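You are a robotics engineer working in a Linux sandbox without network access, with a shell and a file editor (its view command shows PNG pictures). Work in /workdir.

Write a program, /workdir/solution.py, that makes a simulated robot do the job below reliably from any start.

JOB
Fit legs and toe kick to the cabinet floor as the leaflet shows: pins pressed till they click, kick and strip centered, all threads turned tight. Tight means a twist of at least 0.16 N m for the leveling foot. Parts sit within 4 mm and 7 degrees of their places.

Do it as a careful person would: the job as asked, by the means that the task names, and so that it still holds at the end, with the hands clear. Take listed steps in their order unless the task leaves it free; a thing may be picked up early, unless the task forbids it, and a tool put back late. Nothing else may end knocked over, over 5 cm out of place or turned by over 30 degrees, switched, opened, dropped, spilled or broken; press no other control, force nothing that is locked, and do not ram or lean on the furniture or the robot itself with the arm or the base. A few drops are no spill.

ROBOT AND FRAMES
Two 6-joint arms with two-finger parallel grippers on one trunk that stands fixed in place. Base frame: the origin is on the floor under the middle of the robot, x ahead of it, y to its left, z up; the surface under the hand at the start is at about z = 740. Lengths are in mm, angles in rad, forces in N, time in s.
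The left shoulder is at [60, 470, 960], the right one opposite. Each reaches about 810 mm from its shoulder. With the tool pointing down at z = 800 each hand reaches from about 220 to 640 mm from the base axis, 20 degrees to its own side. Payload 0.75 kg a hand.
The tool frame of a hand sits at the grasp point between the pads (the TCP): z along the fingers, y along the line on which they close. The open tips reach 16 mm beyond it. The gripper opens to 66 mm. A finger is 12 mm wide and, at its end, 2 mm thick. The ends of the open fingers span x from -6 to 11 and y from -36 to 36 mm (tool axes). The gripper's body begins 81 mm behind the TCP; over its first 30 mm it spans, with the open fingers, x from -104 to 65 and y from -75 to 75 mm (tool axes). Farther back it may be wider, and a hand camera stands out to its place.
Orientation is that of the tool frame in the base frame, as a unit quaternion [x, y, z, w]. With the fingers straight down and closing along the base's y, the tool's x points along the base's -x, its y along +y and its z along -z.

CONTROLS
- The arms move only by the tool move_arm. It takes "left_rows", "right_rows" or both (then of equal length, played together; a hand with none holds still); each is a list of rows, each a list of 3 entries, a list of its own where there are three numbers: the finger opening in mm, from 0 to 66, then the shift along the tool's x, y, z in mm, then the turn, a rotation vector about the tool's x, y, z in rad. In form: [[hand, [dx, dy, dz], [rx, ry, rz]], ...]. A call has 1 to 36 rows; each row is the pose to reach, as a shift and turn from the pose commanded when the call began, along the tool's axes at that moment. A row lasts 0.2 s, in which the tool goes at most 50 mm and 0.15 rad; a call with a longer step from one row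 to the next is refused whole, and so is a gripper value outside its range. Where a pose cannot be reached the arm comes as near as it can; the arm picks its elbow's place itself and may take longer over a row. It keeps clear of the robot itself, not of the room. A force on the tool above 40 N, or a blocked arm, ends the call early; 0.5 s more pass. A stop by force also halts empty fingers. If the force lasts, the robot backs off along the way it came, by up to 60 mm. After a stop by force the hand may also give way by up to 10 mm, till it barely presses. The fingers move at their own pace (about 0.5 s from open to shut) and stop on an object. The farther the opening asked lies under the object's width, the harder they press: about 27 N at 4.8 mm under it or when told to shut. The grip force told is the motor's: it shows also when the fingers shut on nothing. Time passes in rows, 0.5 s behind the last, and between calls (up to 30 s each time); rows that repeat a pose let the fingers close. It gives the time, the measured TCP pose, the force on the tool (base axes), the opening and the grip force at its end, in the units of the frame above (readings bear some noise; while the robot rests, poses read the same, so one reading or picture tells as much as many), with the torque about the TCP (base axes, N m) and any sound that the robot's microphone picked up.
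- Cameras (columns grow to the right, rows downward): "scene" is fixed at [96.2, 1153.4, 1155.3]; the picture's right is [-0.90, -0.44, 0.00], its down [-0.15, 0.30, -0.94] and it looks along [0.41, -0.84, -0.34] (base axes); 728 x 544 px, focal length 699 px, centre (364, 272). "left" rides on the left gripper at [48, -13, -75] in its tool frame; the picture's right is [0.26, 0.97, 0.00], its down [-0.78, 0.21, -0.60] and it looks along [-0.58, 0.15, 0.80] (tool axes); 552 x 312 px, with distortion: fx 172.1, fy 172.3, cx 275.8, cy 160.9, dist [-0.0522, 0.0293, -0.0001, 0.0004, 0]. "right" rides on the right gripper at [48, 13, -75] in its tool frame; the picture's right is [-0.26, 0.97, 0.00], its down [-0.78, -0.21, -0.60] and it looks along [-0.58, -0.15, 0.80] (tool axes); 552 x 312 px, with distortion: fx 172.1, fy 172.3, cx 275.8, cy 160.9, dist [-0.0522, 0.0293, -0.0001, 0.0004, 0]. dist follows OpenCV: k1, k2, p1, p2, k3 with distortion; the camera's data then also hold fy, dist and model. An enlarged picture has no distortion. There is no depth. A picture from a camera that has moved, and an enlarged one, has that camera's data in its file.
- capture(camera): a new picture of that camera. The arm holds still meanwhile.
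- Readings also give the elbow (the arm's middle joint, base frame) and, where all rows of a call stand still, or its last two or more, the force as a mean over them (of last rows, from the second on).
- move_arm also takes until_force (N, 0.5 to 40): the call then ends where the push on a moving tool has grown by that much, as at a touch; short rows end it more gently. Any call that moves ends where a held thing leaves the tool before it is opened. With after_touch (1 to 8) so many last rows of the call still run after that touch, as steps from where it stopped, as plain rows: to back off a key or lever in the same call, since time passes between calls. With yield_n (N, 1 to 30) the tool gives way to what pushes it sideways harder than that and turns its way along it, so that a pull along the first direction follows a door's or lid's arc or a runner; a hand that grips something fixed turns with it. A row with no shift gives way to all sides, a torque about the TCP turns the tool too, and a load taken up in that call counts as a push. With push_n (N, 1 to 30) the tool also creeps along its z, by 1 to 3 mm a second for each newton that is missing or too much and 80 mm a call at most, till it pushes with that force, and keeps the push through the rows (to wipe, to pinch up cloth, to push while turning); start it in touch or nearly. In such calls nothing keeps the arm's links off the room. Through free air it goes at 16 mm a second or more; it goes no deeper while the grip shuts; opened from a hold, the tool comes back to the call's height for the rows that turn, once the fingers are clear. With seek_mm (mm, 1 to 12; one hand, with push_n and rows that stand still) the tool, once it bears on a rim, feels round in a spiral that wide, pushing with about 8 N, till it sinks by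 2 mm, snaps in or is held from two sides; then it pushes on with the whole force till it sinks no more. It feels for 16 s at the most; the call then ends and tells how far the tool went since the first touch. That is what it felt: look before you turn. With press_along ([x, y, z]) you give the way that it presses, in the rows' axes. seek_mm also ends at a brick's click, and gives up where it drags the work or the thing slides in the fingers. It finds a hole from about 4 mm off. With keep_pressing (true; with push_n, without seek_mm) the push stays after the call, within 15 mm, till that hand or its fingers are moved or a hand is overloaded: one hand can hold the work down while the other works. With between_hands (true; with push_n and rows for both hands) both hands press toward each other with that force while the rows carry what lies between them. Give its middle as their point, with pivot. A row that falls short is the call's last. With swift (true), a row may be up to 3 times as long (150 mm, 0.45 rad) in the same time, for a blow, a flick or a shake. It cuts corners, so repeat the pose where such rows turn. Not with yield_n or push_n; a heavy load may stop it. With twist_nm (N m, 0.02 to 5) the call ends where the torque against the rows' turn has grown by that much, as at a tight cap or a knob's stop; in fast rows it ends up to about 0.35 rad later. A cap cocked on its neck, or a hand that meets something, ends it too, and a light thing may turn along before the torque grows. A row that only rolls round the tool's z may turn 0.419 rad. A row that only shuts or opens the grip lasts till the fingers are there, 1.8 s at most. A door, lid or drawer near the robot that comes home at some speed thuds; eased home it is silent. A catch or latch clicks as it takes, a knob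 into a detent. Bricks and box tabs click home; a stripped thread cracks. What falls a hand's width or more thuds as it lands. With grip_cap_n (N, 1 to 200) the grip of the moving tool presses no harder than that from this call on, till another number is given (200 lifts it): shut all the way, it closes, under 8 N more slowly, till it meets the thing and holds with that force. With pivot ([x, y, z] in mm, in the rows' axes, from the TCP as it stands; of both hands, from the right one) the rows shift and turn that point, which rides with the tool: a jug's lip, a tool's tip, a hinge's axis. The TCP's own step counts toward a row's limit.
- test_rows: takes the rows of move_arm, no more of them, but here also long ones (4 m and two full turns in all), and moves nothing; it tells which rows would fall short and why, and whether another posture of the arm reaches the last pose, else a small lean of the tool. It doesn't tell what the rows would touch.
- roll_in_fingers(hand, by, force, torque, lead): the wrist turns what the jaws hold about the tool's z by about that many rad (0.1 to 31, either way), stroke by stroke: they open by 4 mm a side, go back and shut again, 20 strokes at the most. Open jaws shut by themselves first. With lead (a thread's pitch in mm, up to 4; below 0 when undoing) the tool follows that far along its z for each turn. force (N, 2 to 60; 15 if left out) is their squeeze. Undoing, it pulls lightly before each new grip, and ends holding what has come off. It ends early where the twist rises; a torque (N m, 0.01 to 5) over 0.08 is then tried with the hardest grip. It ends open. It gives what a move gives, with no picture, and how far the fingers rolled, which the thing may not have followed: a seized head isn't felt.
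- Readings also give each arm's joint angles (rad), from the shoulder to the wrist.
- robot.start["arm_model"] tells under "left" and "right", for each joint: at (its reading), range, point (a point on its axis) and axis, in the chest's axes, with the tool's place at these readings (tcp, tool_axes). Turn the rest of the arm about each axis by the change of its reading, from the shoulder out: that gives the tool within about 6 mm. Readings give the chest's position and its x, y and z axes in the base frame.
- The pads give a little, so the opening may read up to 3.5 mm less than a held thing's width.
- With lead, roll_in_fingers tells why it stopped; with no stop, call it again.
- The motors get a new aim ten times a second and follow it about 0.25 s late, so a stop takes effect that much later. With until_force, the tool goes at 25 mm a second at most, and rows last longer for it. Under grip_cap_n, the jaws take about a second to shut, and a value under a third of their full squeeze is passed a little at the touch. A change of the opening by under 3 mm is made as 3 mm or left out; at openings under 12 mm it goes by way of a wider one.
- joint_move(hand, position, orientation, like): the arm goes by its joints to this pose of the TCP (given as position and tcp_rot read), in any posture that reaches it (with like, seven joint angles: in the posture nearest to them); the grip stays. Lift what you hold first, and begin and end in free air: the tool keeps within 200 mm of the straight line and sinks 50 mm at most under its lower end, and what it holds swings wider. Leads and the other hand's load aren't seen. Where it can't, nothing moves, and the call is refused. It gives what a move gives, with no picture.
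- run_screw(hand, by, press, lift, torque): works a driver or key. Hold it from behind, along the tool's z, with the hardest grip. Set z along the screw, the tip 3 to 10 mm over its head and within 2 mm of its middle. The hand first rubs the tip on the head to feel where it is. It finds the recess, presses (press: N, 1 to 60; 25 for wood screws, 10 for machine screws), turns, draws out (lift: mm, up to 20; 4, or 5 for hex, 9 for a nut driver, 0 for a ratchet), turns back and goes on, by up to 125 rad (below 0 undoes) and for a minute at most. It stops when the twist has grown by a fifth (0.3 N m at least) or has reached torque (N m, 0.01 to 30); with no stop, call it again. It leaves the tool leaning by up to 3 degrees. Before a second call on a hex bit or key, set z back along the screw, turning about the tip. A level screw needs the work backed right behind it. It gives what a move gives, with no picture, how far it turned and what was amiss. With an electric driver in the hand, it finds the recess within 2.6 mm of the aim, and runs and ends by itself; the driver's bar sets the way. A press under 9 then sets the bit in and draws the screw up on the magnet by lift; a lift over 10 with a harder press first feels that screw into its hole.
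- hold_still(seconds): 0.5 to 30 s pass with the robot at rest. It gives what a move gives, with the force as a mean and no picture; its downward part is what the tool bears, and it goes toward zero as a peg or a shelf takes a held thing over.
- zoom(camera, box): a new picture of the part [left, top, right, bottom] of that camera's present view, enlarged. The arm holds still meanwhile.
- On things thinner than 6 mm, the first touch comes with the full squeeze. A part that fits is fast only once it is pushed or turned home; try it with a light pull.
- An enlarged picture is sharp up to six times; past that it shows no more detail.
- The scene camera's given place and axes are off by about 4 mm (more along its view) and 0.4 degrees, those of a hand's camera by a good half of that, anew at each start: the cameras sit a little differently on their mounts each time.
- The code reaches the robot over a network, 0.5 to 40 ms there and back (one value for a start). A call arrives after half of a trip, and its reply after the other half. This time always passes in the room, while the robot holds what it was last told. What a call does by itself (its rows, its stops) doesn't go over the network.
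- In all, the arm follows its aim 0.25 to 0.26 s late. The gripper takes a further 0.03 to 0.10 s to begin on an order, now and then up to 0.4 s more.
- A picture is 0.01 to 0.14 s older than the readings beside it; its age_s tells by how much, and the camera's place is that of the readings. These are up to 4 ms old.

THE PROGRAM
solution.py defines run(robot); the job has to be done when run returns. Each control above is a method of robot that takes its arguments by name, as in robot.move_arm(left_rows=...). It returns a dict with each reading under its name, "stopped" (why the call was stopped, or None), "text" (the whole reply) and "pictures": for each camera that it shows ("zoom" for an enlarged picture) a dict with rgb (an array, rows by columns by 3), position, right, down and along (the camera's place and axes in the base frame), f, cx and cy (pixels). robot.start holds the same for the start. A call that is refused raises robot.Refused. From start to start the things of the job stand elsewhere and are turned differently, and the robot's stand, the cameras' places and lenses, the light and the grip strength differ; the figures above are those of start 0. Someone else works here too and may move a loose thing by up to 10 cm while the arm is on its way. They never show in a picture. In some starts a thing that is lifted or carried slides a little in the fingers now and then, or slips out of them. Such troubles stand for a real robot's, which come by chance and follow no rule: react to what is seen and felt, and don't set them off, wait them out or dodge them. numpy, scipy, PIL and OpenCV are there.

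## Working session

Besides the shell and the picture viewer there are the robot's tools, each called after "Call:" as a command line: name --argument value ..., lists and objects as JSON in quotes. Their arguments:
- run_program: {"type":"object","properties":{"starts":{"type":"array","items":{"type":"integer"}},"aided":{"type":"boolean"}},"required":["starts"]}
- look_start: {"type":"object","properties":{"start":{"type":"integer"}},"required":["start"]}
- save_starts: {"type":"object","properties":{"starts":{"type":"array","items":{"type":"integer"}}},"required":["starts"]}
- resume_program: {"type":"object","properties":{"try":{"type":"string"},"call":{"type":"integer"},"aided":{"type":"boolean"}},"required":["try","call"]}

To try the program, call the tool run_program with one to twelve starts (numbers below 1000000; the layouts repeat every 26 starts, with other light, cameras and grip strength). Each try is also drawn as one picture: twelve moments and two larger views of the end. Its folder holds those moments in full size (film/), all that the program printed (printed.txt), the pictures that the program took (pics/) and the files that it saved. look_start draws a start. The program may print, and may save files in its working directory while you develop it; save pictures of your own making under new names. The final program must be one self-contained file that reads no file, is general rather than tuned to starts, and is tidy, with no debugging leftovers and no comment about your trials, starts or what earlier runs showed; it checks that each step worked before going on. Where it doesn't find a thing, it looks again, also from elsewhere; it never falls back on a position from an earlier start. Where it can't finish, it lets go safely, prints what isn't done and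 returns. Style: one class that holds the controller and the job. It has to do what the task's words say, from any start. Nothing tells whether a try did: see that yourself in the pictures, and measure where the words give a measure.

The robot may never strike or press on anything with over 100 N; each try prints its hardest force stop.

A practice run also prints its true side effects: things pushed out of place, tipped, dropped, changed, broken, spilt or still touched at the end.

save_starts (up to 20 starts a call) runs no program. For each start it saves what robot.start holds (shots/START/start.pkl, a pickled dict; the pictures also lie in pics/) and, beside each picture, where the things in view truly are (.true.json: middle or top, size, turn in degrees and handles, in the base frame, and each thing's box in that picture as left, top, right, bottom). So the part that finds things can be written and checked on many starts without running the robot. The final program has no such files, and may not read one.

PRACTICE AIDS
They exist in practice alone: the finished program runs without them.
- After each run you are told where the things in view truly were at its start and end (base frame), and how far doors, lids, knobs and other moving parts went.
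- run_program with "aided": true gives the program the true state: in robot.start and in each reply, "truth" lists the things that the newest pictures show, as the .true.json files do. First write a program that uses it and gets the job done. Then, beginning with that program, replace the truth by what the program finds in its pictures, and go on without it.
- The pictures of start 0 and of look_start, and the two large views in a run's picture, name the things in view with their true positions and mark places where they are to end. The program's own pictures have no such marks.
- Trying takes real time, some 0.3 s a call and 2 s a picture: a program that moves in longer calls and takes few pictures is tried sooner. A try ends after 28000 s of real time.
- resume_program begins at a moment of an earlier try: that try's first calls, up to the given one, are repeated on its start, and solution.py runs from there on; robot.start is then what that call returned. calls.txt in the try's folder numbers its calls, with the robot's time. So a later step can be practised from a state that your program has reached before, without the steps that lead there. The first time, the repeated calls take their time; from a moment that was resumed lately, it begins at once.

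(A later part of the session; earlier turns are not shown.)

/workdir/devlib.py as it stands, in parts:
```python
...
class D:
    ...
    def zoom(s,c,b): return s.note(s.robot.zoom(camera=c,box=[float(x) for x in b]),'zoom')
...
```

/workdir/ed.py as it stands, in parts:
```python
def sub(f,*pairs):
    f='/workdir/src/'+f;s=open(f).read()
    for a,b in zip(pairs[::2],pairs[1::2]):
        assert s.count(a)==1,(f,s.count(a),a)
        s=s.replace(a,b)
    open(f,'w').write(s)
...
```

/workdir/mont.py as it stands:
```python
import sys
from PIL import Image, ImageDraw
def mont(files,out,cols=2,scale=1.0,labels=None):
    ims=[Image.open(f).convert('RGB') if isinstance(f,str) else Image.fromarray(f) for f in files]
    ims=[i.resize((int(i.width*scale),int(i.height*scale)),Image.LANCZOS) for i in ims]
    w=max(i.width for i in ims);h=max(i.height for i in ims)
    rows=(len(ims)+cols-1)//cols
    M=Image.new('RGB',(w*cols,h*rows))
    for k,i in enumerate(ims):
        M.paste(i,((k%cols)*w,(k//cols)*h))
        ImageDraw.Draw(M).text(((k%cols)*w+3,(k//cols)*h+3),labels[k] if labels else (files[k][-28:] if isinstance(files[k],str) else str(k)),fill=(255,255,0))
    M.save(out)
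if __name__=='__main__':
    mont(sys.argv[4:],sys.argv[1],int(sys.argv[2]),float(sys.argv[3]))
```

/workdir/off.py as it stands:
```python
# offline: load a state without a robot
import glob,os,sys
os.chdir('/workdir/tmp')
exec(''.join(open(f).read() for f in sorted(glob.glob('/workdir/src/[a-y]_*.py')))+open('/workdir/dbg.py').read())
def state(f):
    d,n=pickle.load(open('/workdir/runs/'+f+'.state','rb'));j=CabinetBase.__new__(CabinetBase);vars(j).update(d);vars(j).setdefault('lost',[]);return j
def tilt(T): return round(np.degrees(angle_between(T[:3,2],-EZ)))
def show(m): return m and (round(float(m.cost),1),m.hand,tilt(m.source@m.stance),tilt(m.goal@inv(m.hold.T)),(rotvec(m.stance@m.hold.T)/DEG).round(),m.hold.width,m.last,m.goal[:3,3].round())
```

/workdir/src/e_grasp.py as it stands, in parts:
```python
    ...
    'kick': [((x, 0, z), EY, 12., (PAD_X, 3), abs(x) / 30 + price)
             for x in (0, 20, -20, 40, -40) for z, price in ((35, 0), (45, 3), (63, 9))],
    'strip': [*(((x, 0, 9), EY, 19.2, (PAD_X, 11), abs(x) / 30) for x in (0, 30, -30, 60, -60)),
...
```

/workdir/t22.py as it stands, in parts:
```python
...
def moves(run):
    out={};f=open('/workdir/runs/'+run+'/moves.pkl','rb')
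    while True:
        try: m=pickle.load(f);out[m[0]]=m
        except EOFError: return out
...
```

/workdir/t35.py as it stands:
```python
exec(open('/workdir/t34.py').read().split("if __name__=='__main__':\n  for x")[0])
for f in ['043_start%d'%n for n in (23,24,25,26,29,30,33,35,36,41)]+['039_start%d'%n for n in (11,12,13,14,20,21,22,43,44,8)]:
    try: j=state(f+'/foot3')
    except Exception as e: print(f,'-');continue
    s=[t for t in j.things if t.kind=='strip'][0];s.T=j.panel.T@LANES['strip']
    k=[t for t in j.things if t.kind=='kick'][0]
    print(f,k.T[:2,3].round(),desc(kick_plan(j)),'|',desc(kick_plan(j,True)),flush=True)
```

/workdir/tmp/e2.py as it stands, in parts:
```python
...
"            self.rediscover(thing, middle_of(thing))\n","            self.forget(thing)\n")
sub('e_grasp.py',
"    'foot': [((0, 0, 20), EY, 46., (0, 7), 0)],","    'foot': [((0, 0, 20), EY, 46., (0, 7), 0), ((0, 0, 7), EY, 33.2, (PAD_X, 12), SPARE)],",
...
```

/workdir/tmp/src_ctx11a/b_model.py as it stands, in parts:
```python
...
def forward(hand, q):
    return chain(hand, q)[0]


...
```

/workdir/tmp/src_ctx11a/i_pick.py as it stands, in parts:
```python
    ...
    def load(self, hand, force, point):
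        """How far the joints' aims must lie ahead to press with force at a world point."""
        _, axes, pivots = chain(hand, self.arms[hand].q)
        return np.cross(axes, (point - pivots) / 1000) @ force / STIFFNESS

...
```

```bash
cd /workdir; for s in 25 14 23 29 43 35; do echo == $s; cut -c1-260 runs/044_start$s/log.txt | grep -v "fit kick"; done; python3 - <<'E'
import glob,json
from mont import mont
fs=[];ls=[]
for s in (25,14,23,29,43,35):
    P=[f for f in sorted(glob.glob(f'runs/044_start{s}/pics/*zoom*.png'))]
    Q=[]
    for f in P:
        d=json.load(open(f[:-4]+'.json'))
        if d['position'][1]>900: Q.append(f)
    Q=Q[:3]+Q[-1:]
    fs+=Q;ls+=[f'{s} {f[-14:]}' for f in Q]
mont(fs,'tmp/m.jpg',4,.6,ls)
E
```

```text
== 25
[   0 #0] case (0.0, '043_start25')
[  14 #4] PICK kick [688.  70. 786.] left cost 37.94 last True tilt 42 25 swing [-38.   0.  -0.] w 12.0 to [518. 109. 814.]
[  43 #10] settle [-0.7 -0.1  0.7] trim [ 0.  4. -8. -7.  6.  6.]
[  48 #12] SHUT 11.4 [-3.2  1.8  2.9]
[  58 #15] True
[  60 #16] DEPTH [40.2  0.2 45.2] (40, 0, 45)
[  64 #17] TEXT move_arm stopped in row 4 (left hand): the force on the tool passed its limit at 40 N (the readings are from after the stop); the commanded pose is now the measured one
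[  96 #21] DEPTH [40.2  0.2 45.5] (40, 0, 45)
== 14
[   0 #0] case (0.0, '039_start14')
[  18 #4] PICK kick [685.  64. 786.] left cost 22.45 last True tilt 39 33 swing [-26.  -0.  -0.] w 12.0 to [502.  80. 814.]
[  39 #8] settle [-1.2 -0.4 -0.6] trim [ -1.  11. -19.   0.  14.   2.]
[  44 #10] SHUT 11.5 [-2.   0.8  3.1]
[  53 #13] True
[  54 #14] DEPTH [40.2 -0.2 43.5] (40, 0, 45)
[  58 #15] TEXT move_arm stopped in row 3 (left hand): the force on the tool passed its limit at 40 N (the readings are from after the stop); the commanded pose is now the measured one
[  83 #19] DEPTH [40.2  0.  43.8] (40, 0, 45)
== 23
[   0 #0] case (0.0, '043_start23')
[  18 #4] PICK kick [675. 149. 786.] left cost 27.98 last True tilt 35 18 swing [34.  0.  0.] w 12.0 to [490. 135. 814.]
[  41 #9] settle [-1.1  0.1 -0.1] trim [ 1. -0.  7.  2. -6.  1.]
[  49 #11] SHUT 11.6 [-3.8  2.4  3.4]
[  58 #14] True
[  59 #15] DEPTH [-0.   0.5 34.9] (0, 0, 35)
[  76 #18] DEPTH [-0.   0.1 34.8] (0, 0, 35)
== 29
[   0 #0] case (0.0, '043_start29')
[  14 #4] PICK kick [657.  90. 786.] left cost 40.63 last True tilt 46 29 swing [40.  0. -0.] w 12.0 to [493.  97. 814.]
[  38 #9] settle [ 0.   0.5 -1.3] trim [-1. -0.  2.  4.  4. -6.]
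[  43 #11] SHUT 11.5 [ 0.9 -0.4  2.7]
[  52 #14] True
[  53 #15] DEPTH [ 0.5  0.1 48.3] (0, 0, 45)
[  69 #18] DEPTH [ 0.5  0.1 48.5] (0, 0, 45)
== 43
[   0 #0] case (0.0, '039_start43')
[  19 #4] PICK kick [676. 116. 786.] left cost 29.29 last True tilt 43 33 swing [-32.  -0.   0.] w 12.0 to [500.  69. 814.]
[  36 #8] settle [-0.3 -0.9 -1.1] trim [-1.  2. -2.  3.  1. -6.]
[  42 #10] SHUT 11.4 [-1.8  0.7  3.3]
[  50 #13] True
[  51 #14] DEPTH [40.9  0.2 64.2] (40, 0, 63)
[  68 #17] DEPTH [40.9  0.2 64.4] (40, 0, 63)
== 35
[   0 #0] case (0.0, '043_start35')
[  19 #4] PICK kick [662. 151. 786.] left cost 22.11 last True tilt 31 18 swing [30.  0.  0.] w 12.0 to [489. 159. 814.]
[  41 #9] settle [0.7 0.7 1.4] trim [-2. -3.  8.  1. -5.  0.]
[  46 #11] SHUT 11.5 [-1.9  0.9  3.1]
[  55 #14] True
[  57 #15] DEPTH [ 0.7  0.1 34.8] (0, 0, 35)
[  72 #18] DEPTH [ 0.7  0.1 35. ] (0, 0, 35)
```

View /workdir/tmp/m.jpg

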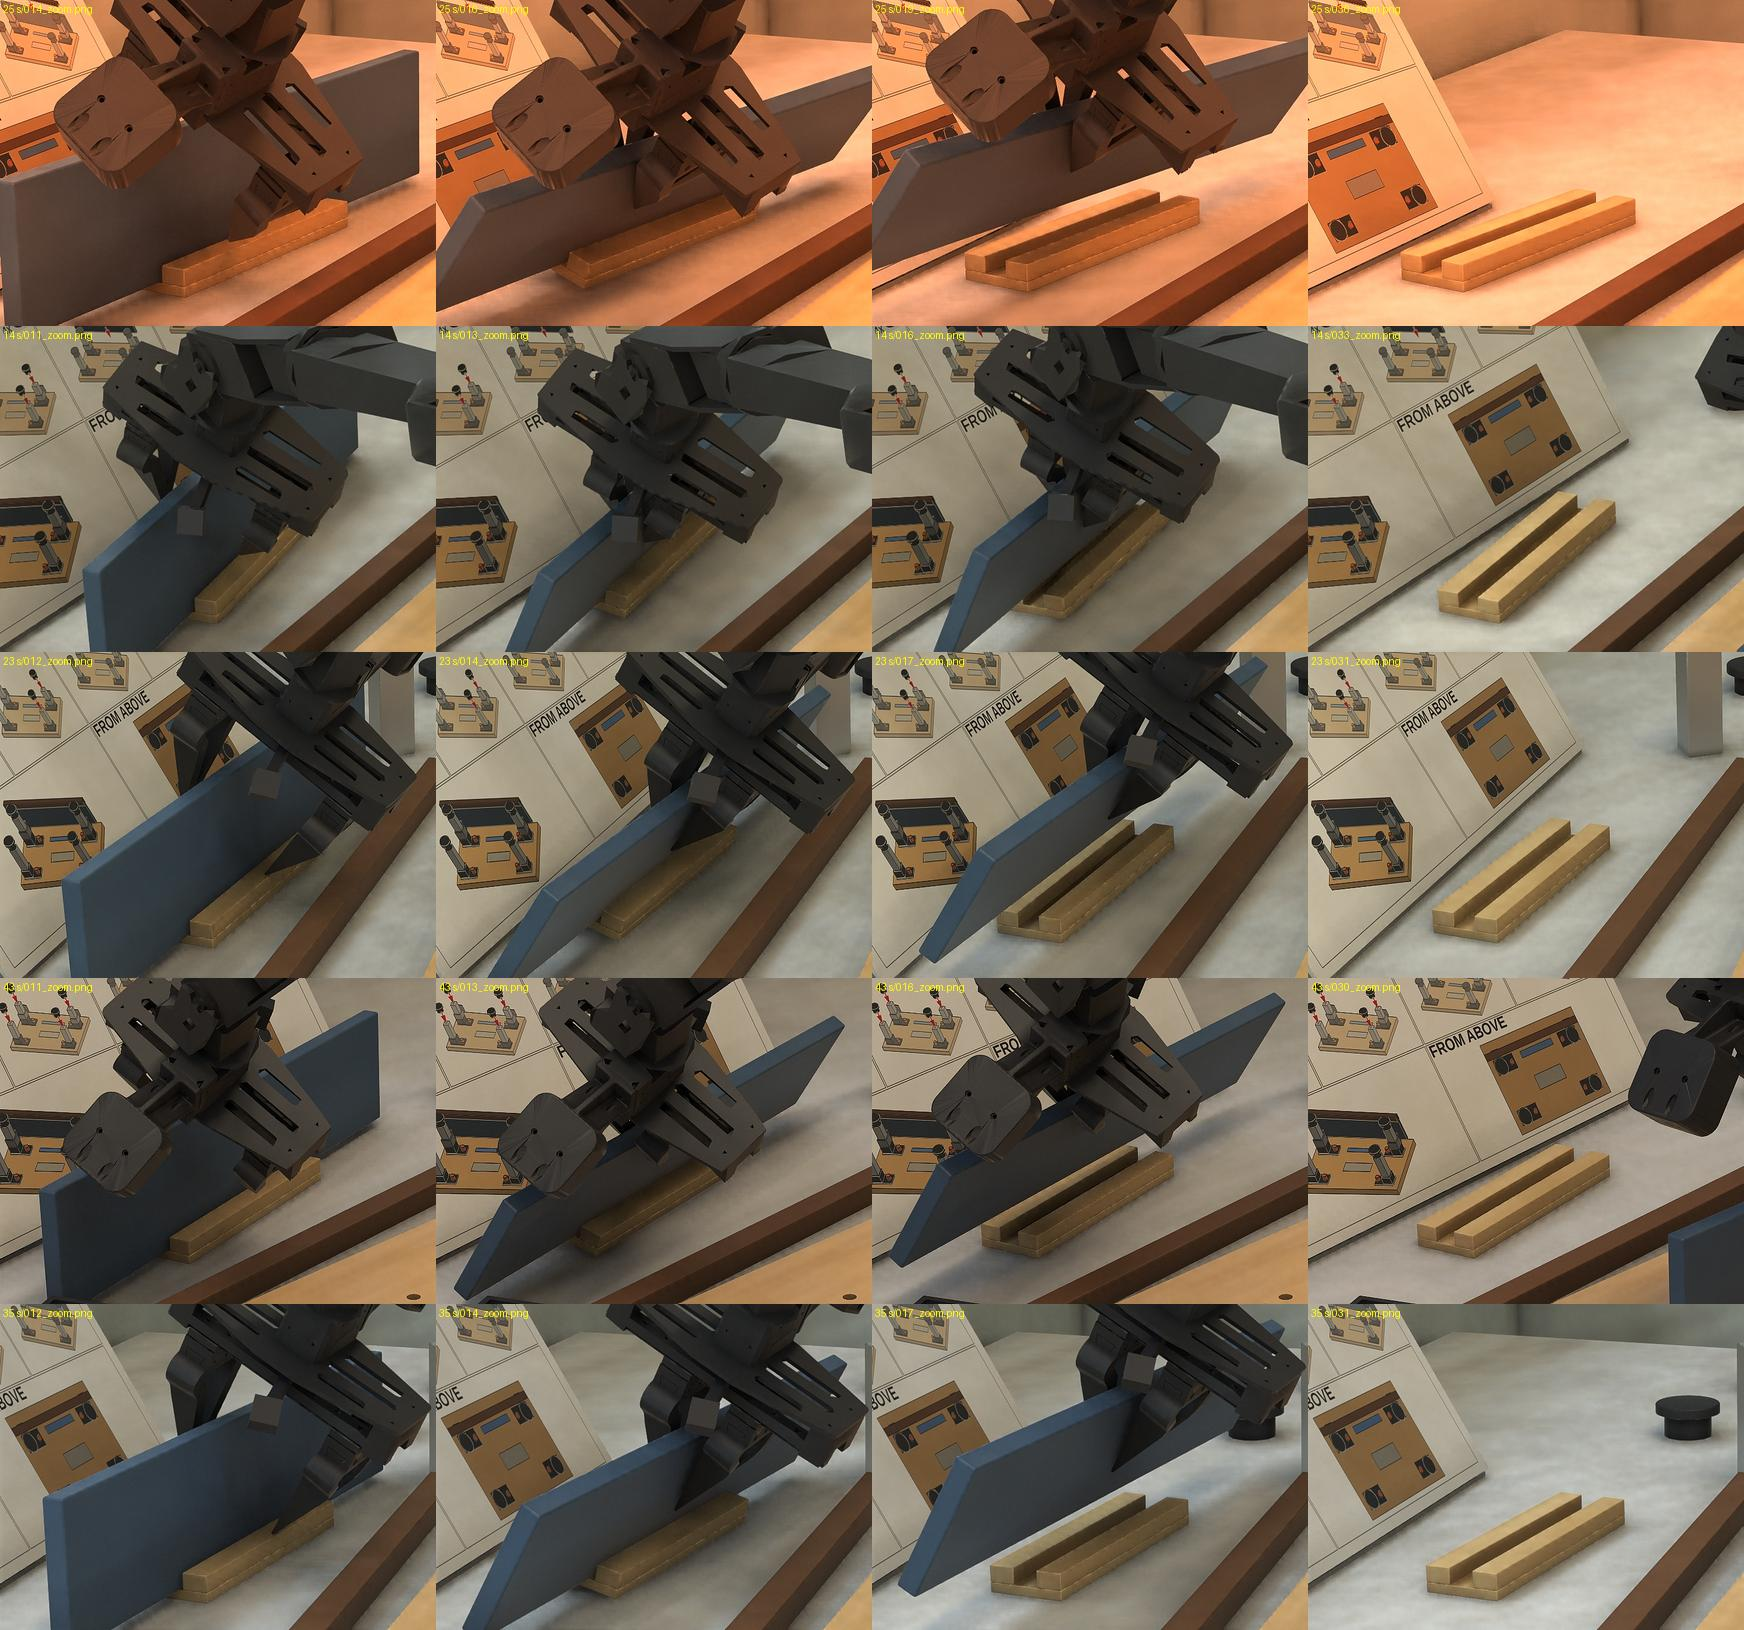

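```bash
cd /workdir; python3 - <<'E'
exec(open('/workdir/off.py').read())
np.set_printoptions(precision=2)
for s in (14,25):
    f=open(f'/workdir/runs/044_start{s}/moves.pkl','rb');print(s)
    while True:
        try: n,h,P,q,F,Tq,ok,o=pickle.load(f)
        except EOFError: break
        if 8<=n<=21: print(n,h,len(P),'cmd elbow',np.array([p[2] for p in P[:7]]),'sh',np.array([p[1] for p in P[:3]]),'q',q[1:3],forward(h,q)[:3,3].round(),'F',F.round(),ok)
E
cd /workdir; python3 - <<'E'
from mont import mont
import glob
mont(sorted(glob.glob('runs/044_start14/pics/01[3-9]*zoom.png'))+sorted(glob.glob('runs/044_start14/pics/02[0-2]*zoom.png')),'tmp/m.jpg',2,1.1)
E
```

```text
14
8 left 6 cmd elbow [0.54 0.54 0.56 0.57 0.58 0.58] sh [1.1  1.12 1.13] q [1.18 0.6 ] [681. 113. 803.] F [ 3. -2.  3.] True
10 left 1 cmd elbow [0.58] sh [1.18] q [1.19 0.59] [682. 114. 798.] F [-2.  1.  3.] True
12 left 5 cmd elbow [0.57 0.56 0.56 0.56 0.55] sh [1.18 1.16 1.14] q [1.18 0.56] [679. 114. 810.] F [ 26. -12. -11.] True
15 left 16 cmd elbow [0.59 0.65 0.71 0.75 0.77 0.79 0.8 ] sh [1.1  1.05 0.99] q [1.17 0.59] [673. 117. 806.] F [-16.   7.   1.] False
17 left 29 cmd elbow [0.59 0.61 0.63 0.64 0.64 0.65 0.64] sh [1.13 1.1  1.07] q [0.81 0.9 ] [519. 124. 914.] F [ 8. -5. -5.] True
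20 left 9 cmd elbow [0.96 1.07 1.19 1.31 1.42 1.54 1.62] sh [0.75 0.69 0.62] q [0.47 1.66] [433. 120. 866.] F [ 2. -1.  2.] True
25
8 left 5 cmd elbow [0.63 0.64 0.65 0.65 0.64] sh [1.09 1.11 1.13] q [1.17 0.67] [681. 123. 786.] F [-8.  4.  3.] True
9 left 8 cmd elbow [0.64 0.63 0.62 0.61 0.62 0.63 0.64] sh [1.16 1.14 1.13] q [1.17 0.66] [685. 121. 793.] F [ 1. -1.  3.] True
10 left 7 cmd elbow [0.64 0.63 0.62 0.63 0.63 0.65 0.65] sh [1.16 1.14 1.12] q [1.18 0.66] [683. 122. 789.] F [-6.  3.  2.] True
12 left 1 cmd elbow [0.65] sh [1.17] q [1.18 0.66] [683. 121. 787.] F [-3.  2.  3.] True
14 left 5 cmd elbow [0.65 0.64 0.65 0.65 0.65] sh [1.16 1.14 1.12] q [1.14 0.66] [681. 123. 808.] F [19. -9. -9.] True
17 left 18 cmd elbow [0.69 0.71 0.72 0.72 0.71 0.7  0.7 ] sh [1.06 1.   0.95] q [1.1  0.72] [666. 130. 804.] F [-4.  2.  0.] False
19 left 34 cmd elbow [0.72 0.74 0.75 0.76 0.76 0.77 0.76] sh [1.06 1.03 1.  ] q [0.92 0.64] [524. 161. 913.] F [ 5. -3. -4.] True
```

View /workdir/tmp/m.jpg

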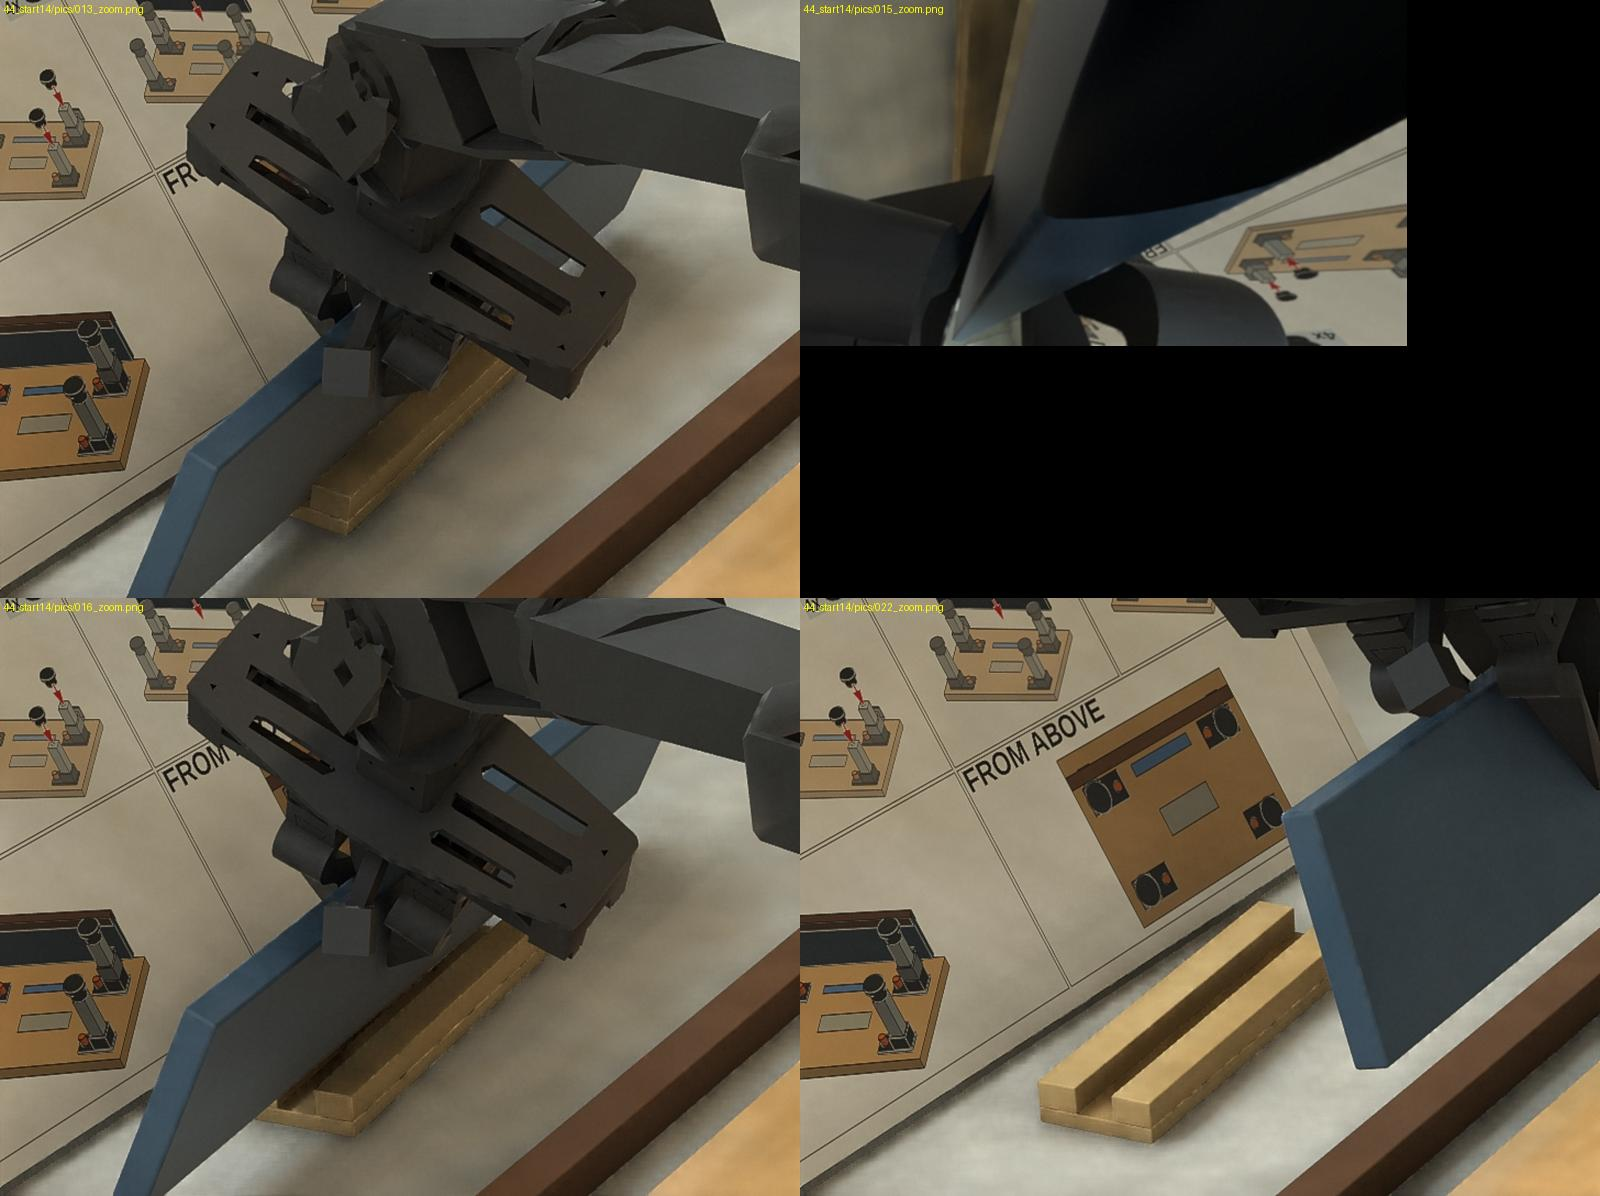

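```bash
cd /workdir; python3 - <<'E'
from ed import *
sub('e_grasp.py',"((35, 0), (45, 3), (63, 9))","((35, 0), (45, 3), (63, 16))")
E
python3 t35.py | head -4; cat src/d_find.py
```

```text
043_start23 [675. 149.] 17l lean22 z35 x20 op52 | 17l lean22 z35 x20 op52
043_start24 [652. 194.] 6l lean8 z35 x20 op35 | 6l lean8 z35 x20 op35
043_start25 [688.  70.] 41l lean38 z45 x40 op66 | 41l lean38 z45 x40 op66
043_start26 [651. 127.] 9l lean12 z35 x20 op40 | 9l lean12 z35 x20 op40

# ---------------------------------------------------------------- finding things

# For each kind: how many there are, the height of its telling face, and the least and most of its
# brightness, warmth (red over blue, logarithmic) and redness (red over green), against the table top.
LOOKS = {
    'kick': (1, 826, (.1, .9), (-1., -.2), (-.6, -.07)), 'strip': (1, 756, (.15, .85), (.3, .8), (.22, .42)),
    'block': (1, 760, (.75, 2.), (.28, .8), (.06, .3)), 'pin': (4, 748, (.2, 2.), (.8, 4.), (.38, 2.)),
    'socket': (4, 760, (0., .55), (-.35, .3), (-.15, .15)), 'foot': (4, 764, (0., .6), (-.35, .3), (-.15, .15)),
    'leg': (4, 830, (.3, 2.5), (-.4, .2), (-.2, .12)), 'clip': (2, 764, (.2, 2.5), (-.5, .15), (-.2, .12)),
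    'table': (1, TABLE, (.55, 1.6), (-.15, .15), (-.1, .1)),
}
# The directions of a part that can point down when it rests on the table; the usual ones first.
DOWNS = {
    'socket': [(0, 0, -1), (0, 0, 1), (0, 1, .116), (0, -1, .116), (-1, 0, .116)],
    'pin': [(1, 0, 0), (0, 0, 1), (1, 0, -.36)], 'leg': [(0, 0, -1), (1, 0, 0)],
    'foot': [(0, 0, -1), (0, 0, 1), (1, 0, -.393), (1, 0, 0)],
    'clip': [(0, 0, -1), (1, 0, 0), (-1, 0, 0), (0, -1, 0), (0, 1, 0), (0, -.108, 1)],
    'kick': [(0, 0, -1), (0, 1, 0)], 'strip': [(0, 0, -1), (0, 1, 0), (0, -1, 0), (0, 0, 1)], 'block': [(0, 0, -1)],
}
USUAL = {'pin': 2}
FOLDS = {'pin': 0, 'foot': 0, 'leg': 4, 'kick': 2, 'strip': 2, 'block': 2}
CELL = 4.
GRID = np.stack(np.meshgrid(np.arange(176, 860, CELL), np.arange(-500, 770, CELL), [0.], indexing='ij'), -1)[:, :, 0]
SPOTS = np.array([[x, y, TABLE] for x in range(275, 640, 25) for y in range(-300, 620, 25)], float)


def resting(kind, down, place, yaw, level=TABLE):
    """The pose of a part that rests on a level with its middle over place."""
    down = unit(down)
    R = turn(EZ * yaw) @ (turn(EX * PI) if down[2] > .999 else aligning(down, -EZ))
    s = SHAPES[kind]
    return frame([*(place[:2] - (R @ s.middle)[:2]), level - (np.vstack(s.corners) @ R[2]).min()], R)


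def yaws(kind, down, step):
    folds = FOLDS.get(kind, 1) if abs(unit(down)[2]) > .999 else 1
    return np.arange(0, 2 * PI / folds - 1e-6, step * DEG) if folds else [0.]


def middle_of(thing):
    return apply(thing.T, SHAPES[thing.kind].middle)


def table_colour(views, panel):
    places = GRID[18:126:4, 10:-10:4].reshape(-1, 3) + EZ * TABLE
    places = places[distance(SHAPES['panel'], apply(inv(panel), places)) > 10]
    pixels = [(view, project(view, places)[0]) for view in views]
    return np.median(np.vstack([sample(smoothed(view), uv[None])[0][in_picture(view, uv)] for view, uv in pixels]), 0)


def tint(view, kind):
    """Which pixels have the colour of a kind."""
    r, g, b = np.moveaxis((smoothed(view) + 2) / view.white, 2, 0)
    marks = (r + g + b) / 3, np.log(r / b), np.log(r / g)
    return np.prod([(m > low) & (m < high) for m, (low, high) in zip(marks, LOOKS[kind][2:])], 0).astype(np.float32)


def covered(view, screens):
    """Which pixels the posed shapes take up."""
    mask = np.zeros(view.size[::-1], np.uint8)
    for s, T in screens:
        for corners in s.corners:
            P = apply(T, corners)
            P = np.vstack([P + t * (np.roll(P, k, 0) - P) for k in (1, 2, 4) for t in (0, .25, .5, .75)])
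            uv, depth = project(view, P)
            if (depth > 8).sum() > 2:
                cv2.fillConvexPoly(mask, cv2.convexHull(np.rint(uv[depth > 8]).astype(np.int32)), 1)
    return cv2.dilate(mask, np.ones((7, 7))) > 0


def heat(views, kind, screens, level=None):
    """For each cell of the table, how well the views agree that the kind's colour shows there."""
    places = GRID + EZ * (level or LOOKS[kind][1])
    screens = [(s, T) for s, T in screens if apply(T, np.vstack(s.corners))[:, 2].max() > places[0, 0, 2] - 25]
    votes, weights = np.zeros((2, *GRID.shape[:2]))
    for view in views:
        free = ~covered(view, view.screens + screens)
        marks = tint(view, kind) * free
        if kind in ('leg', 'clip'):
            marks = np.minimum(cv2.GaussianBlur(ridges(view)[0] * marks, (0, 0), view.f / 60) / 34, 1)
        uv, depth = project(view, places)
        weight = in_picture(view, uv) * (sample(free.astype(np.float32), uv) > .5) * (300 / np.maximum(depth, 200)) ** 3
        votes += weight * sample(marks, uv)
        weights += weight
    return (votes / (weights + .15)).astype(np.float32)


def table_top(views):
    """Which cells lie on the table, whose near edge is found by its colour."""
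    white = cv2.blur(heat(views, 'table', []), (21, 1))
    return (np.cumsum(white > .4, axis=0) > 2) | (GRID[..., 0] > 238)


def slide(mm=6., degrees=8.):
    """Covariance of a thing that rests on a level surface."""
    return spread([mm, mm, 1.], [.6, .6, degrees])


def agree(kind, T, views, screens=(), blur=4.):
    """Fit a resting thing in each view that shows it, and join the results."""
    s, fits = SHAPES[kind], []
    for view in views:
        uv, depth = project(view, apply(T, np.vstack(s.corners)))
        if (in_picture(view, uv) & (depth < 520)).any() or s.radius > 90:
            fits.append(fit(s, T, spread([6, 6, 2], [1, 1, 8]), [view], screens, blur))
    fits = [f for f in fits if f.seen > 10]
    H, g = np.linalg.inv(slide(20, 20)), np.zeros(6)
    for f in fits:
        if f.score > .45:
            weight = f.info @ np.linalg.inv(np.eye(6) + spread(1.5, .3) @ f.info)
            H, g = H + weight, g + weight @ gap(f.T, T)
    seen = sum(f.seen for f in fits)
    return Record(kind=kind, T=nudged(T, np.linalg.solve(H, g) * [1, 1, 0, 0, 0, 1]), fitted=False, seen=seen,
                  score=sum(f.score * f.seen for f in fits) / (seen + 8))


def best_votes(kind, poses, views, shifts, grid, screens=()):
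    """Pairs of share and pose: for each posed shape the shift that the views speak for most, best first."""
    shares, weights = np.zeros((len(poses), len(shifts))), np.full((len(poses), 1), 8.)
    for view in views:
        for k, T in enumerate(poses):
            share, weight = vote(view, SHAPES[kind], T, shifts, grid, screens)
            shares[k] += share * weight
            weights[k] += weight
    found = [(share.max(), moved(T, shifts[share.argmax()])) for T, share in zip(poses, shares / weights)]
    return sorted(found, key=lambda pair: -pair[0])


def square(half_x, half_y, step):
    return np.array([[x, y, 0] for x in np.arange(-half_x, half_x + .1, step) for y in np.arange(-half_y, half_y + .1, step)])


def clearest(kind, place, views, screens):
    """The two views that show a part at a place best."""
    probes = np.vstack([place + z * EZ + square(20, 20, 20) for z in (0, SHAPES[kind].high[2])])

    def worth(view):
        uv, depth = project(view, probes)
        return (in_picture(view, uv, 6) & unscreened(view, probes, screens)).mean() ** 2 * min(view.f / depth.mean(), 1.3)

    return [view for view in sorted(views, key=worth)[:-3:-1] if worth(view) > .05]


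def guesses(kind, place, views, screens, step):
    """The views that show a place best, and the likely rests of a part there as (share, pose, down)."""
    best, found = clearest(kind, np.r_[place[:2], TABLE], views, screens), []
    step *= .7 if kind == 'pin' else 1
    for down in DOWNS[kind][:USUAL.get(kind, 1)] if best else ():
        poses = [resting(kind, down, place, yaw) for yaw in yaws(kind, down, 20 if kind == 'pin' else 3.4 * step)]
        found += [(*pair, down) for pair in best_votes(kind, poses, best, square(7 * step, 7 * step, step), step, screens)[:3]]
    return best, sorted(found, key=lambda guess: -guess[0])


def find_near(kind, place, views, screens):
    """The best fit of a part of that kind around a place."""
    best, likely = guesses(kind, place, views, screens, 3.)
    found = [Record(score=0.)]
    for _, T, down in likely[:6]:
        T = fit(SHAPES[kind], T, slide(), best[:1], screens, best[0].f / 85).T
        found.append(agree(kind, resting(kind, down, apply(T, SHAPES[kind].middle), yaw_of(T, kind, down)), views, screens))
    return max(found, key=lambda thing: thing.score)


def yaw_of(T, kind, down):
    return rotvec(T[:3, :3] @ resting(kind, down, EZ, 0)[:3, :3].T)[2]


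def bar_guesses(kind, views, screens, level, downs):
    """Likely poses of one of the long things on a level, one for each side that it may lie on."""
    s = SHAPES[kind]
    _, width, height = abs(resting(kind, downs[0], EZ, 0)[:3, :3]) @ (s.high - s.low)
    warm = heat(views, kind, [pair for pair in screens if level < PANEL_TOP or pair[0] is not SHAPES['panel']], level + height)
    warm *= table_top(views)
    offsets, best = square(200, 200, CELL).reshape(101, 101, 3), (0, None)
    for yaw in np.arange(0, PI, 2 * DEG):
        x, y, _ = np.moveaxis(abs(offsets @ turn(EZ * yaw)), 2, 0)
        inside = (x < s.high[0]) * np.clip(width / 2 + 2 - y, 0, 4)
        beside = (x < s.high[0] + 20) * (y < width / 2 + 22) * (inside == 0)
        match = cv2.filter2D(warm, -1, inside / inside.sum() - .7 * beside / beside.sum(), borderType=cv2.BORDER_CONSTANT)
        best = max(best, (match.max(), (GRID.reshape(-1, 3)[match.argmax()], yaw)), key=lambda pair: pair[0])
    for down in downs if best[0] > .15 else ():
        place, yaw = best[1]
        poses = [resting(kind, down, place, yaw + extra * DEG, level) for extra in np.arange(-3, 3.1, 1)]
        yield best_votes(kind, poses, views, square(6, 15, 3) @ turn(EZ * yaw).T, 3, screens)[0][1]


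def find_bar(kind, views, screens, level=TABLE):
    """The best fit of one of the long things that stands upright on a level."""
    for T in bar_guesses(kind, views, screens, level, [-EZ]):
        return agree(kind, agree(kind, T, views, screens, 6).T, views, screens)
    return Record(score=0.)


def find_fallen(kind, views, things):
    """The best fit of a bar that may lie on any side, and somewhat aslant."""
    s, screens, found = SHAPES[kind], screens_of(things), []
    for level in LEVELS[:3 if kind == 'strip' else 2]:
        for downs in [DOWNS[kind]] if kind == 'strip' else [[down] for down in DOWNS[kind]]:
            for T in bar_guesses(kind, views, screens, level, downs):
                flat = kind == 'kick' and T[2, 2] < .5
                prior = spread([6, 6, 4], [12 if flat else 1.5, 1.5, 3], upright(T, 0)[:3, :3], T[:3, :3] @ s.middle)
                found.append(Record(kind=kind, **vars(fit(s, T, prior, views, screens, 8))))
    found = [bar for bar in found if bar.seen > 100 and not any(overlap(bar, t) for t in things if t.kind == 'panel')]
    for bar in found:
        lowest = apply(bar.T, part_points(kind))[:, 2].min()
        bar.T = moved(bar.T, EZ * min(np.array(LEVELS) - lowest, key=abs))
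    return max(found, key=lambda bar: bar.seen * (bar.score - .6) + 100 * bar.score, default=Record(score=0.))


def side_up(found, view, screens):
    """The fit of a strip with that side up which explains the most edges; the one found where that is in doubt."""
    s, up, fits = SHAPES['strip'], found.T[2, :3], []
    middle = apply(found.T, s.middle)
    level = min(LEVELS, key=lambda z: abs(z + 9 - middle[2]))
    for down in DOWNS['strip']:
        T = resting('strip', down, middle, heading(found.T), level)
        other = fit(s, T, spread([5, 5, .3], [.1, .1, 5], lever=T[:3, :3] @ s.middle), [view], screens, view.f / 35)
        worth = other.seen * (other.score - .55)
        fits.append((1.3 * max(worth, 1), found) if up @ down < -.7 else (worth, other))
    return max(fits, key=lambda pair: pair[0])[1]


def end_of(view, kind, T, end):
    """How far from the middle of a posed bar its top ends on one side, its rounding included; None where it doesn't show."""
    x = np.arange(172, 245, .25)
    lines = np.array([np.c_[end * x, 0 * x + y, 0 * x + SHAPES[kind].high[2]] for y in (-2, 0, 2)])
    uv = project(view, apply(T, lines))[0]
    colour = np.log(sample(smoothed(view), uv).mean(0) + 8)
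    jump = np.linalg.norm(colour[10:] - colour[:-10], axis=1) * in_picture(view, uv).all(0)[10:]
    first = np.argmax(jump > .25)
    if jump[first] > .25 and unscreened(view, apply(T, lines[1, :first + 20])).all():
        inner, outer = (np.exp(colour[np.clip(first + k, 0, len(x) - 1)]) for k in (-2, 18))
        share = np.clip((outer - np.exp(colour[first:first + 18])) @ (outer - inner) / norm(outer - inner) ** 2, 0, 1)
        return x[first] + .25 * share.sum() + .55
    return None


def find_leaflet(views, kick, screens):
    poses = [frame([max(kick[0], 650) + 75, kick[1], TABLE], turn(EZ * yaw * DEG) @ LEAFLET_LEAN) for yaw in range(-12, 13, 3)]
    T = best_votes('leaflet', poses, views, square(95, 150, 5), 6, screens)[0][1]
    return agree('leaflet', T, views, screens, 8)


def screens_of(things):
    return [(SHAPES[thing.kind], thing.T) for thing in things if thing.kind != 'platform']


def distances(thing, z):
    """How far the cells of the table, at a height, lie from a thing."""
    return distance(SHAPES[thing.kind], apply(inv(thing.T), GRID.reshape(-1, 3) + EZ * z)).reshape(GRID.shape[:2])


def hot_spots(kind, warm, things):
    """The warmest places of a map of the table, away from the known things."""
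    warm, spots = cv2.GaussianBlur(warm, (0, 0), 1 if kind == 'pin' else 2.5), []
    for thing in things:
        warm *= distances(thing, TABLE + 12) > (2 if kind == 'pin' else 8)
    while warm.max() > .1 and len(spots) < 40:
        spots.append(GRID.reshape(-1, 3)[warm.argmax()])
        warm *= np.linalg.norm(GRID - spots[-1], axis=2) > (20 if kind == 'pin' else 32)
    return spots


def around(place, things):
    return [t for t in things if norm(middle_of(t)[:2] - place[:2]) < SHAPES[t.kind].radius + 110]


def find_parts(kind, views, things):
    """The parts of a kind that stand on the table, away from the known things."""
    wanted, top, found = LOOKS[kind][0], table_top(views), []
    ranked = [guess for spot in hot_spots(kind, heat(views, kind, screens_of(things)) * top, things)
              for guess in guesses(kind, spot, views, screens_of(around(spot, things)), 5.)[1][:1]]
    for _, T, _ in sorted(ranked, key=lambda guess: -guess[0])[:3 * wanted + 3]:
        place = apply(T, SHAPES[kind].middle)
        if sum(part.score > .55 for part in found) < wanted and all(norm(middle_of(part) - place) > 18 for part in found):
            near = around(place, things + found)
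            part = find_near(kind, place, views, screens_of(near))
            if (part.score > .4 and top.flat[np.linalg.norm(GRID - middle_of(part), axis=2).argmin()]
                    and not any(overlap(part, other) for other in near)):
                found.append(part)
    return sorted(found, key=lambda part: -part.score)[:wanted]


def novel(view, things):
    """A view in which only those edges count that no known thing explains."""
    known = covered(view, view.screens + [(MARKINGS if t.kind == 'panel' else SHAPES[t.kind], t.T) for t in things])
    return Record(**{**vars(view), 'counts': ~known[..., None], 'token': object(), 'plain': view})


def stray_spots(kind, views, things, panel):
    """Places on the table or the panel where something of a kind's looks shows."""
    others = [thing for thing in things if thing is not panel]
    inside = distances(panel, PANEL_TOP - 5) < 0
    low, high = (heat(views, kind, screens_of(others) + [(MARKINGS, panel.T)], z + 14) for z in (TABLE, PANEL_TOP))
    spots = hot_spots(kind, np.where(inside, high, low) * table_top(views), others)
    return [grounded(spot, panel) for spot in spots]


def grounded(place, panel):
    """The point of the table or the panel under a place."""
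    inside = (abs(apply(inv(panel.T), place)[:2]) < SHAPES['panel'].high[:2]).all()
    return np.r_[place[:2], PANEL_TOP if inside else TABLE]


def find_strays(kind, place, views, things):
    """Fits of a part that lies on any side around a place, or leans on something; worth tells how much each explains."""
    s, near, found = SHAPES[kind], around(place, things), []
    screens, step = screens_of(near), 2.5 if kind == 'pin' else 4
    best = clearest(kind, place, views, screens)
    cone = unit([[.38 * np.cos(a), .38 * np.sin(a), 1] for a in np.arange(6) * PI / 3 + .5])
    for leaning in (False, True) if best else ():
        downs = [aligning(EZ + [1e-3, 0, 0], down) @ side for down in DOWNS[kind] for side in cone] if leaning else DOWNS[kind]
        poses = [resting(kind, down, place, yaw, place[2]) for down in downs for yaw in yaws(kind, down, 15)]
        for _, T in best_votes(kind, poses, best[:1], square(9 * step, 9 * step, step), step)[:24 if leaning else 14]:
            lever = T[:3, :3] @ s.middle
            prior = spread([6, 6, 5], 10, lever=lever) if leaning else spread([6, 6, 1], [.6, .6, 8], lever=lever)
            T = fit(s, T, prior, best[:1], screens, best[0].f / 70).T
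            if leaning and len(best) > 1:
                ray = unit(T[:3, 3] + lever - best[0].T[:3, 3])
                T = best_votes(kind, [T], best, ray * np.arange(-24, 25, 3)[:, None], 3)[0][1]
            part = Record(kind=kind, T=fit(s, T, prior, best, screens).T, fitted=False)
            lowest = apply(part.T, part_points(kind))[:, 2].min()
            if TABLE - 4 < lowest < PANEL_TOP + 6 and not any(overlap(part, t) for t in near if t.kind == 'panel'):
                fits = [[fit(s, part.T, spread(1.5, .7, lever=lever), [v], screens, 2.5) for v in (view, view.plain)] for view in best]
                new, hits = np.sum([[f.seen * f.score for f in pair] for pair in fits], 0)
                seen = sum(plain.seen for _, plain in fits)
                part.score, part.worth = hits / (seen + 8), (.6 * new + .4 * hits - .32 * seen) * (.85 if leaning else 1)
                found.append(part)
    return sorted(found, key=lambda part: -part.worth)


def credible(kind, found):
    """Whether a close look found a part. A standing leg mirrors what is around it and shows only some of its edges."""
    return found.score > (.36 if kind == 'leg' and found.T[2, 2] > .9 else .47)


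def overlap(a, b):
    """Whether a would stand inside the bounds of b."""
    s, P = SHAPES[b.kind], apply(inv(b.T) @ a.T, part_points(a.kind))
    return ((P > s.low + 3.5) & (P < s.high - 3.5)).all(1).mean() > .02Traceback (most recent call last):
  File "/workdir/t35.py", line 7, in <module>
    print(f,k.T[:2,3].round(),desc(kick_plan(j)),'|',desc(kick_plan(j,True)),flush=True)
    ~~~~~^^^^^^^^^^^^^^^^^^^^^^^^^^^^^^^^^^^^^^^^^^^^^^^^^^^^^^^^^^^^^^^^^^^^^^^^^^^^^^^
BrokenPipeError: [Errno 32] Broken pipe
Exception ignored on flushing sys.stdout:
BrokenPipeError: [Errno 32] Broken pipe
```

```bash
cd /workdir; grep -n -B8 -A14 "has slid" runs/043_start25/log.txt | cut -c1-200 | head -70; grep -n -i -A3 "doubt\|rediscover\|SEARCH" runs/043_start29/log.txt | cut -c1-220 | head -50
```

```text
162-[2045 #349] PICK leg [ 376. -300.  791.] right cost 3.97 last False tilt 15 15 swing [0. 0. 0.] w 28.0 to [375.  75. 758.]
163-[2065 #353]   fit leg 0.67 192 [-1.1 -0.2 -1.  -0.1 -0.1  1.5] sd [2 1 3 1 2 4]
164-[2072 #355] settle [ 1.  -0.1 -0.2] trim [ 0.  1. -1.  6.  1. -7.]
165-[2081 #358]   fit leg 0.81 186 [-0.6 -1.7 -2.1  1.3  0.1 -0.5] sd [1 2 2 2 2 4]
166-[2124 #364] PICK leg [375.  75. 809.] left cost 0.0 last True tilt 0 0 swing [0. 0. 0.] w 28.0 to [486. 258. 762.]
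167-[2145 #368]   fit leg 0.66 120 [-1.6  0.  -0.1 -0.2 -0.1 -0.8] sd [4 4 7 2 3 5]
168-[2153 #370] settle [-0.1  0.4 -0.4] trim [ 0.  4. -2. -1.  1. -1.]
169-[2172 #373]   fit leg 0.26 162 [ 0.9 -0.9  3.4  0.1  2.4 -0.2] sd [2 3 4 2 3 6]
170:[2174 #374] TROUBLE RuntimeError('the leg has slid in the fingers') sight_held:1751 < pick:1777
171-[2174 #374] RECOVER [('left', 27.4, True), ('right', 42.2, False)]
172-[2181 #375] ASIDE leg
173-[2210 #381] PICK leg [375.  76. 809.] left cost 0.0 last True tilt 0 0 swing [0. 0. 0.] w 28.0 to [486. 258. 762.]
174-[2216 #384]   fit leg 0.67 117 [ 2.   2.2 -0.6 -0.   0.   0.1] sd [3 4 6 2 3 5]
175-[2222 #386] settle [1.1 0.2 0.7] trim [-3.  3. -2.  3. -1. -2.]
176-[2238 #389]   fit leg 0.24 161 [ 0.3 -2.5  1.8  0.8  2.4 -0.5] sd [2 3 4 2 3 6]
177:[2239 #390] TROUBLE RuntimeError('the leg has slid in the fingers') sight_held:1751 < pick:1777
178-[2239 #390] RECOVER [('left', 27.4, True), ('right', 42.2, False)]
179-[2244 #391] ASIDE leg
180-[2271 #397] PICK leg [375.  77. 809.] left cost 0.0 last True tilt 0 0 swing [0. 0. 0.] w 28.0 to [486. 258. 762.]
181-[2277 #400]   fit leg 0.73 120 [-0.1  3.  -1.2 -0.1 -0.1 -0.1] sd [4 6 4 4 3 4]
182-[2287 #403] settle [ 1.5 -1.2 -0.9] trim [-5.  1. -1.  3. -0. -4.]
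183-[2302 #406]   fit leg 0.73 159 [ 0.3  1.  -0.4 -0.9  0.3  0.8] sd [1 2 2 1 1 4]
184-[2316 #409]   fit leg 0.73 153 [-0.1  0.  -0.1 -0.1 -0.1  0.3] sd [2 3 3 2 2 4]
185-[2324 #411] settle [ 0.2  0.  -0.4] trim [-2. -2.  4.  1. -5.  2.]
186-[2325 #412]   fit socket 0.78 198 [ 0.7 -0.9 -0.9  0.1  0.   0. ] sd [ 7 18  6  1  2  2]
187-[2326 #412]   fit leg 0.81 196 [ 0.1 -0.7  0.3  0.   0.1  0.7] sd [2 5 2 3 1 2]
188-[2337 #414]   peck True [0. 0.] [-0.1 -0.7 -6.2]
189-[2342 #415]   sink 9.0 -2.15 [-1.1  0.3  6.8 -0.1 -0.4  0.1] [ 2.1 -1.2  3.1]
190-[2350 #416]   sink 0.0 0.6 [-0.9  1.   0.6 -0.2 -0.8  0. ] [ 1.5 -0.3  6.6]
191-[2363 #420]   fit leg 0.65 102 [-0.7  0.7 -0.5 -0.2 -0.2  0.1] sd [8 7 7 4 4 5]
296:[ 899 #167] SEARCH 0.37 23.53 [345.2 349.8 759.1] [ 0. -0. -1.]
297-[ 932 #175] STATE sweep0175
298:[ 937 #175] rediscover socket [304.4 359.5 757.5]
299-[ 937 #175] PICK socket [304. 359. 758.] left cost 0.34 last True tilt 0 0 swing [0. 0. 0.] w 36.9 to [311. -41. 758.]
300-[ 955 #178]   fit socket 0.05 346 [ 3.7  0.1  0.8  0.  -0.1 -1.7] sd [1 2 4 5 3 3]
301:[ 955 #178] DOUBT socket [304.4 359.5 757.5]
302-[ 966 #182] STATE sweep0182
303:[ 972 #182] rediscover socket [338.  430.4 757.5]
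304-[ 972 #182] PICK socket [338. 430. 758.] left cost 0.25 last True tilt 0 0 swing [0. 0. 0.] w 36.9 to [311. -41. 758.]
305-[ 992 #185]   fit socket 0.78 337 [ 1.2 -1.   0.6 -0.2  0.2  0. ] sd [1 1 2 2 1 1]
306-[ 995 #186] settle [ 1.   0.1 -0.1] trim [ -3.  -7.   4.   6.  -3. -10.]
```

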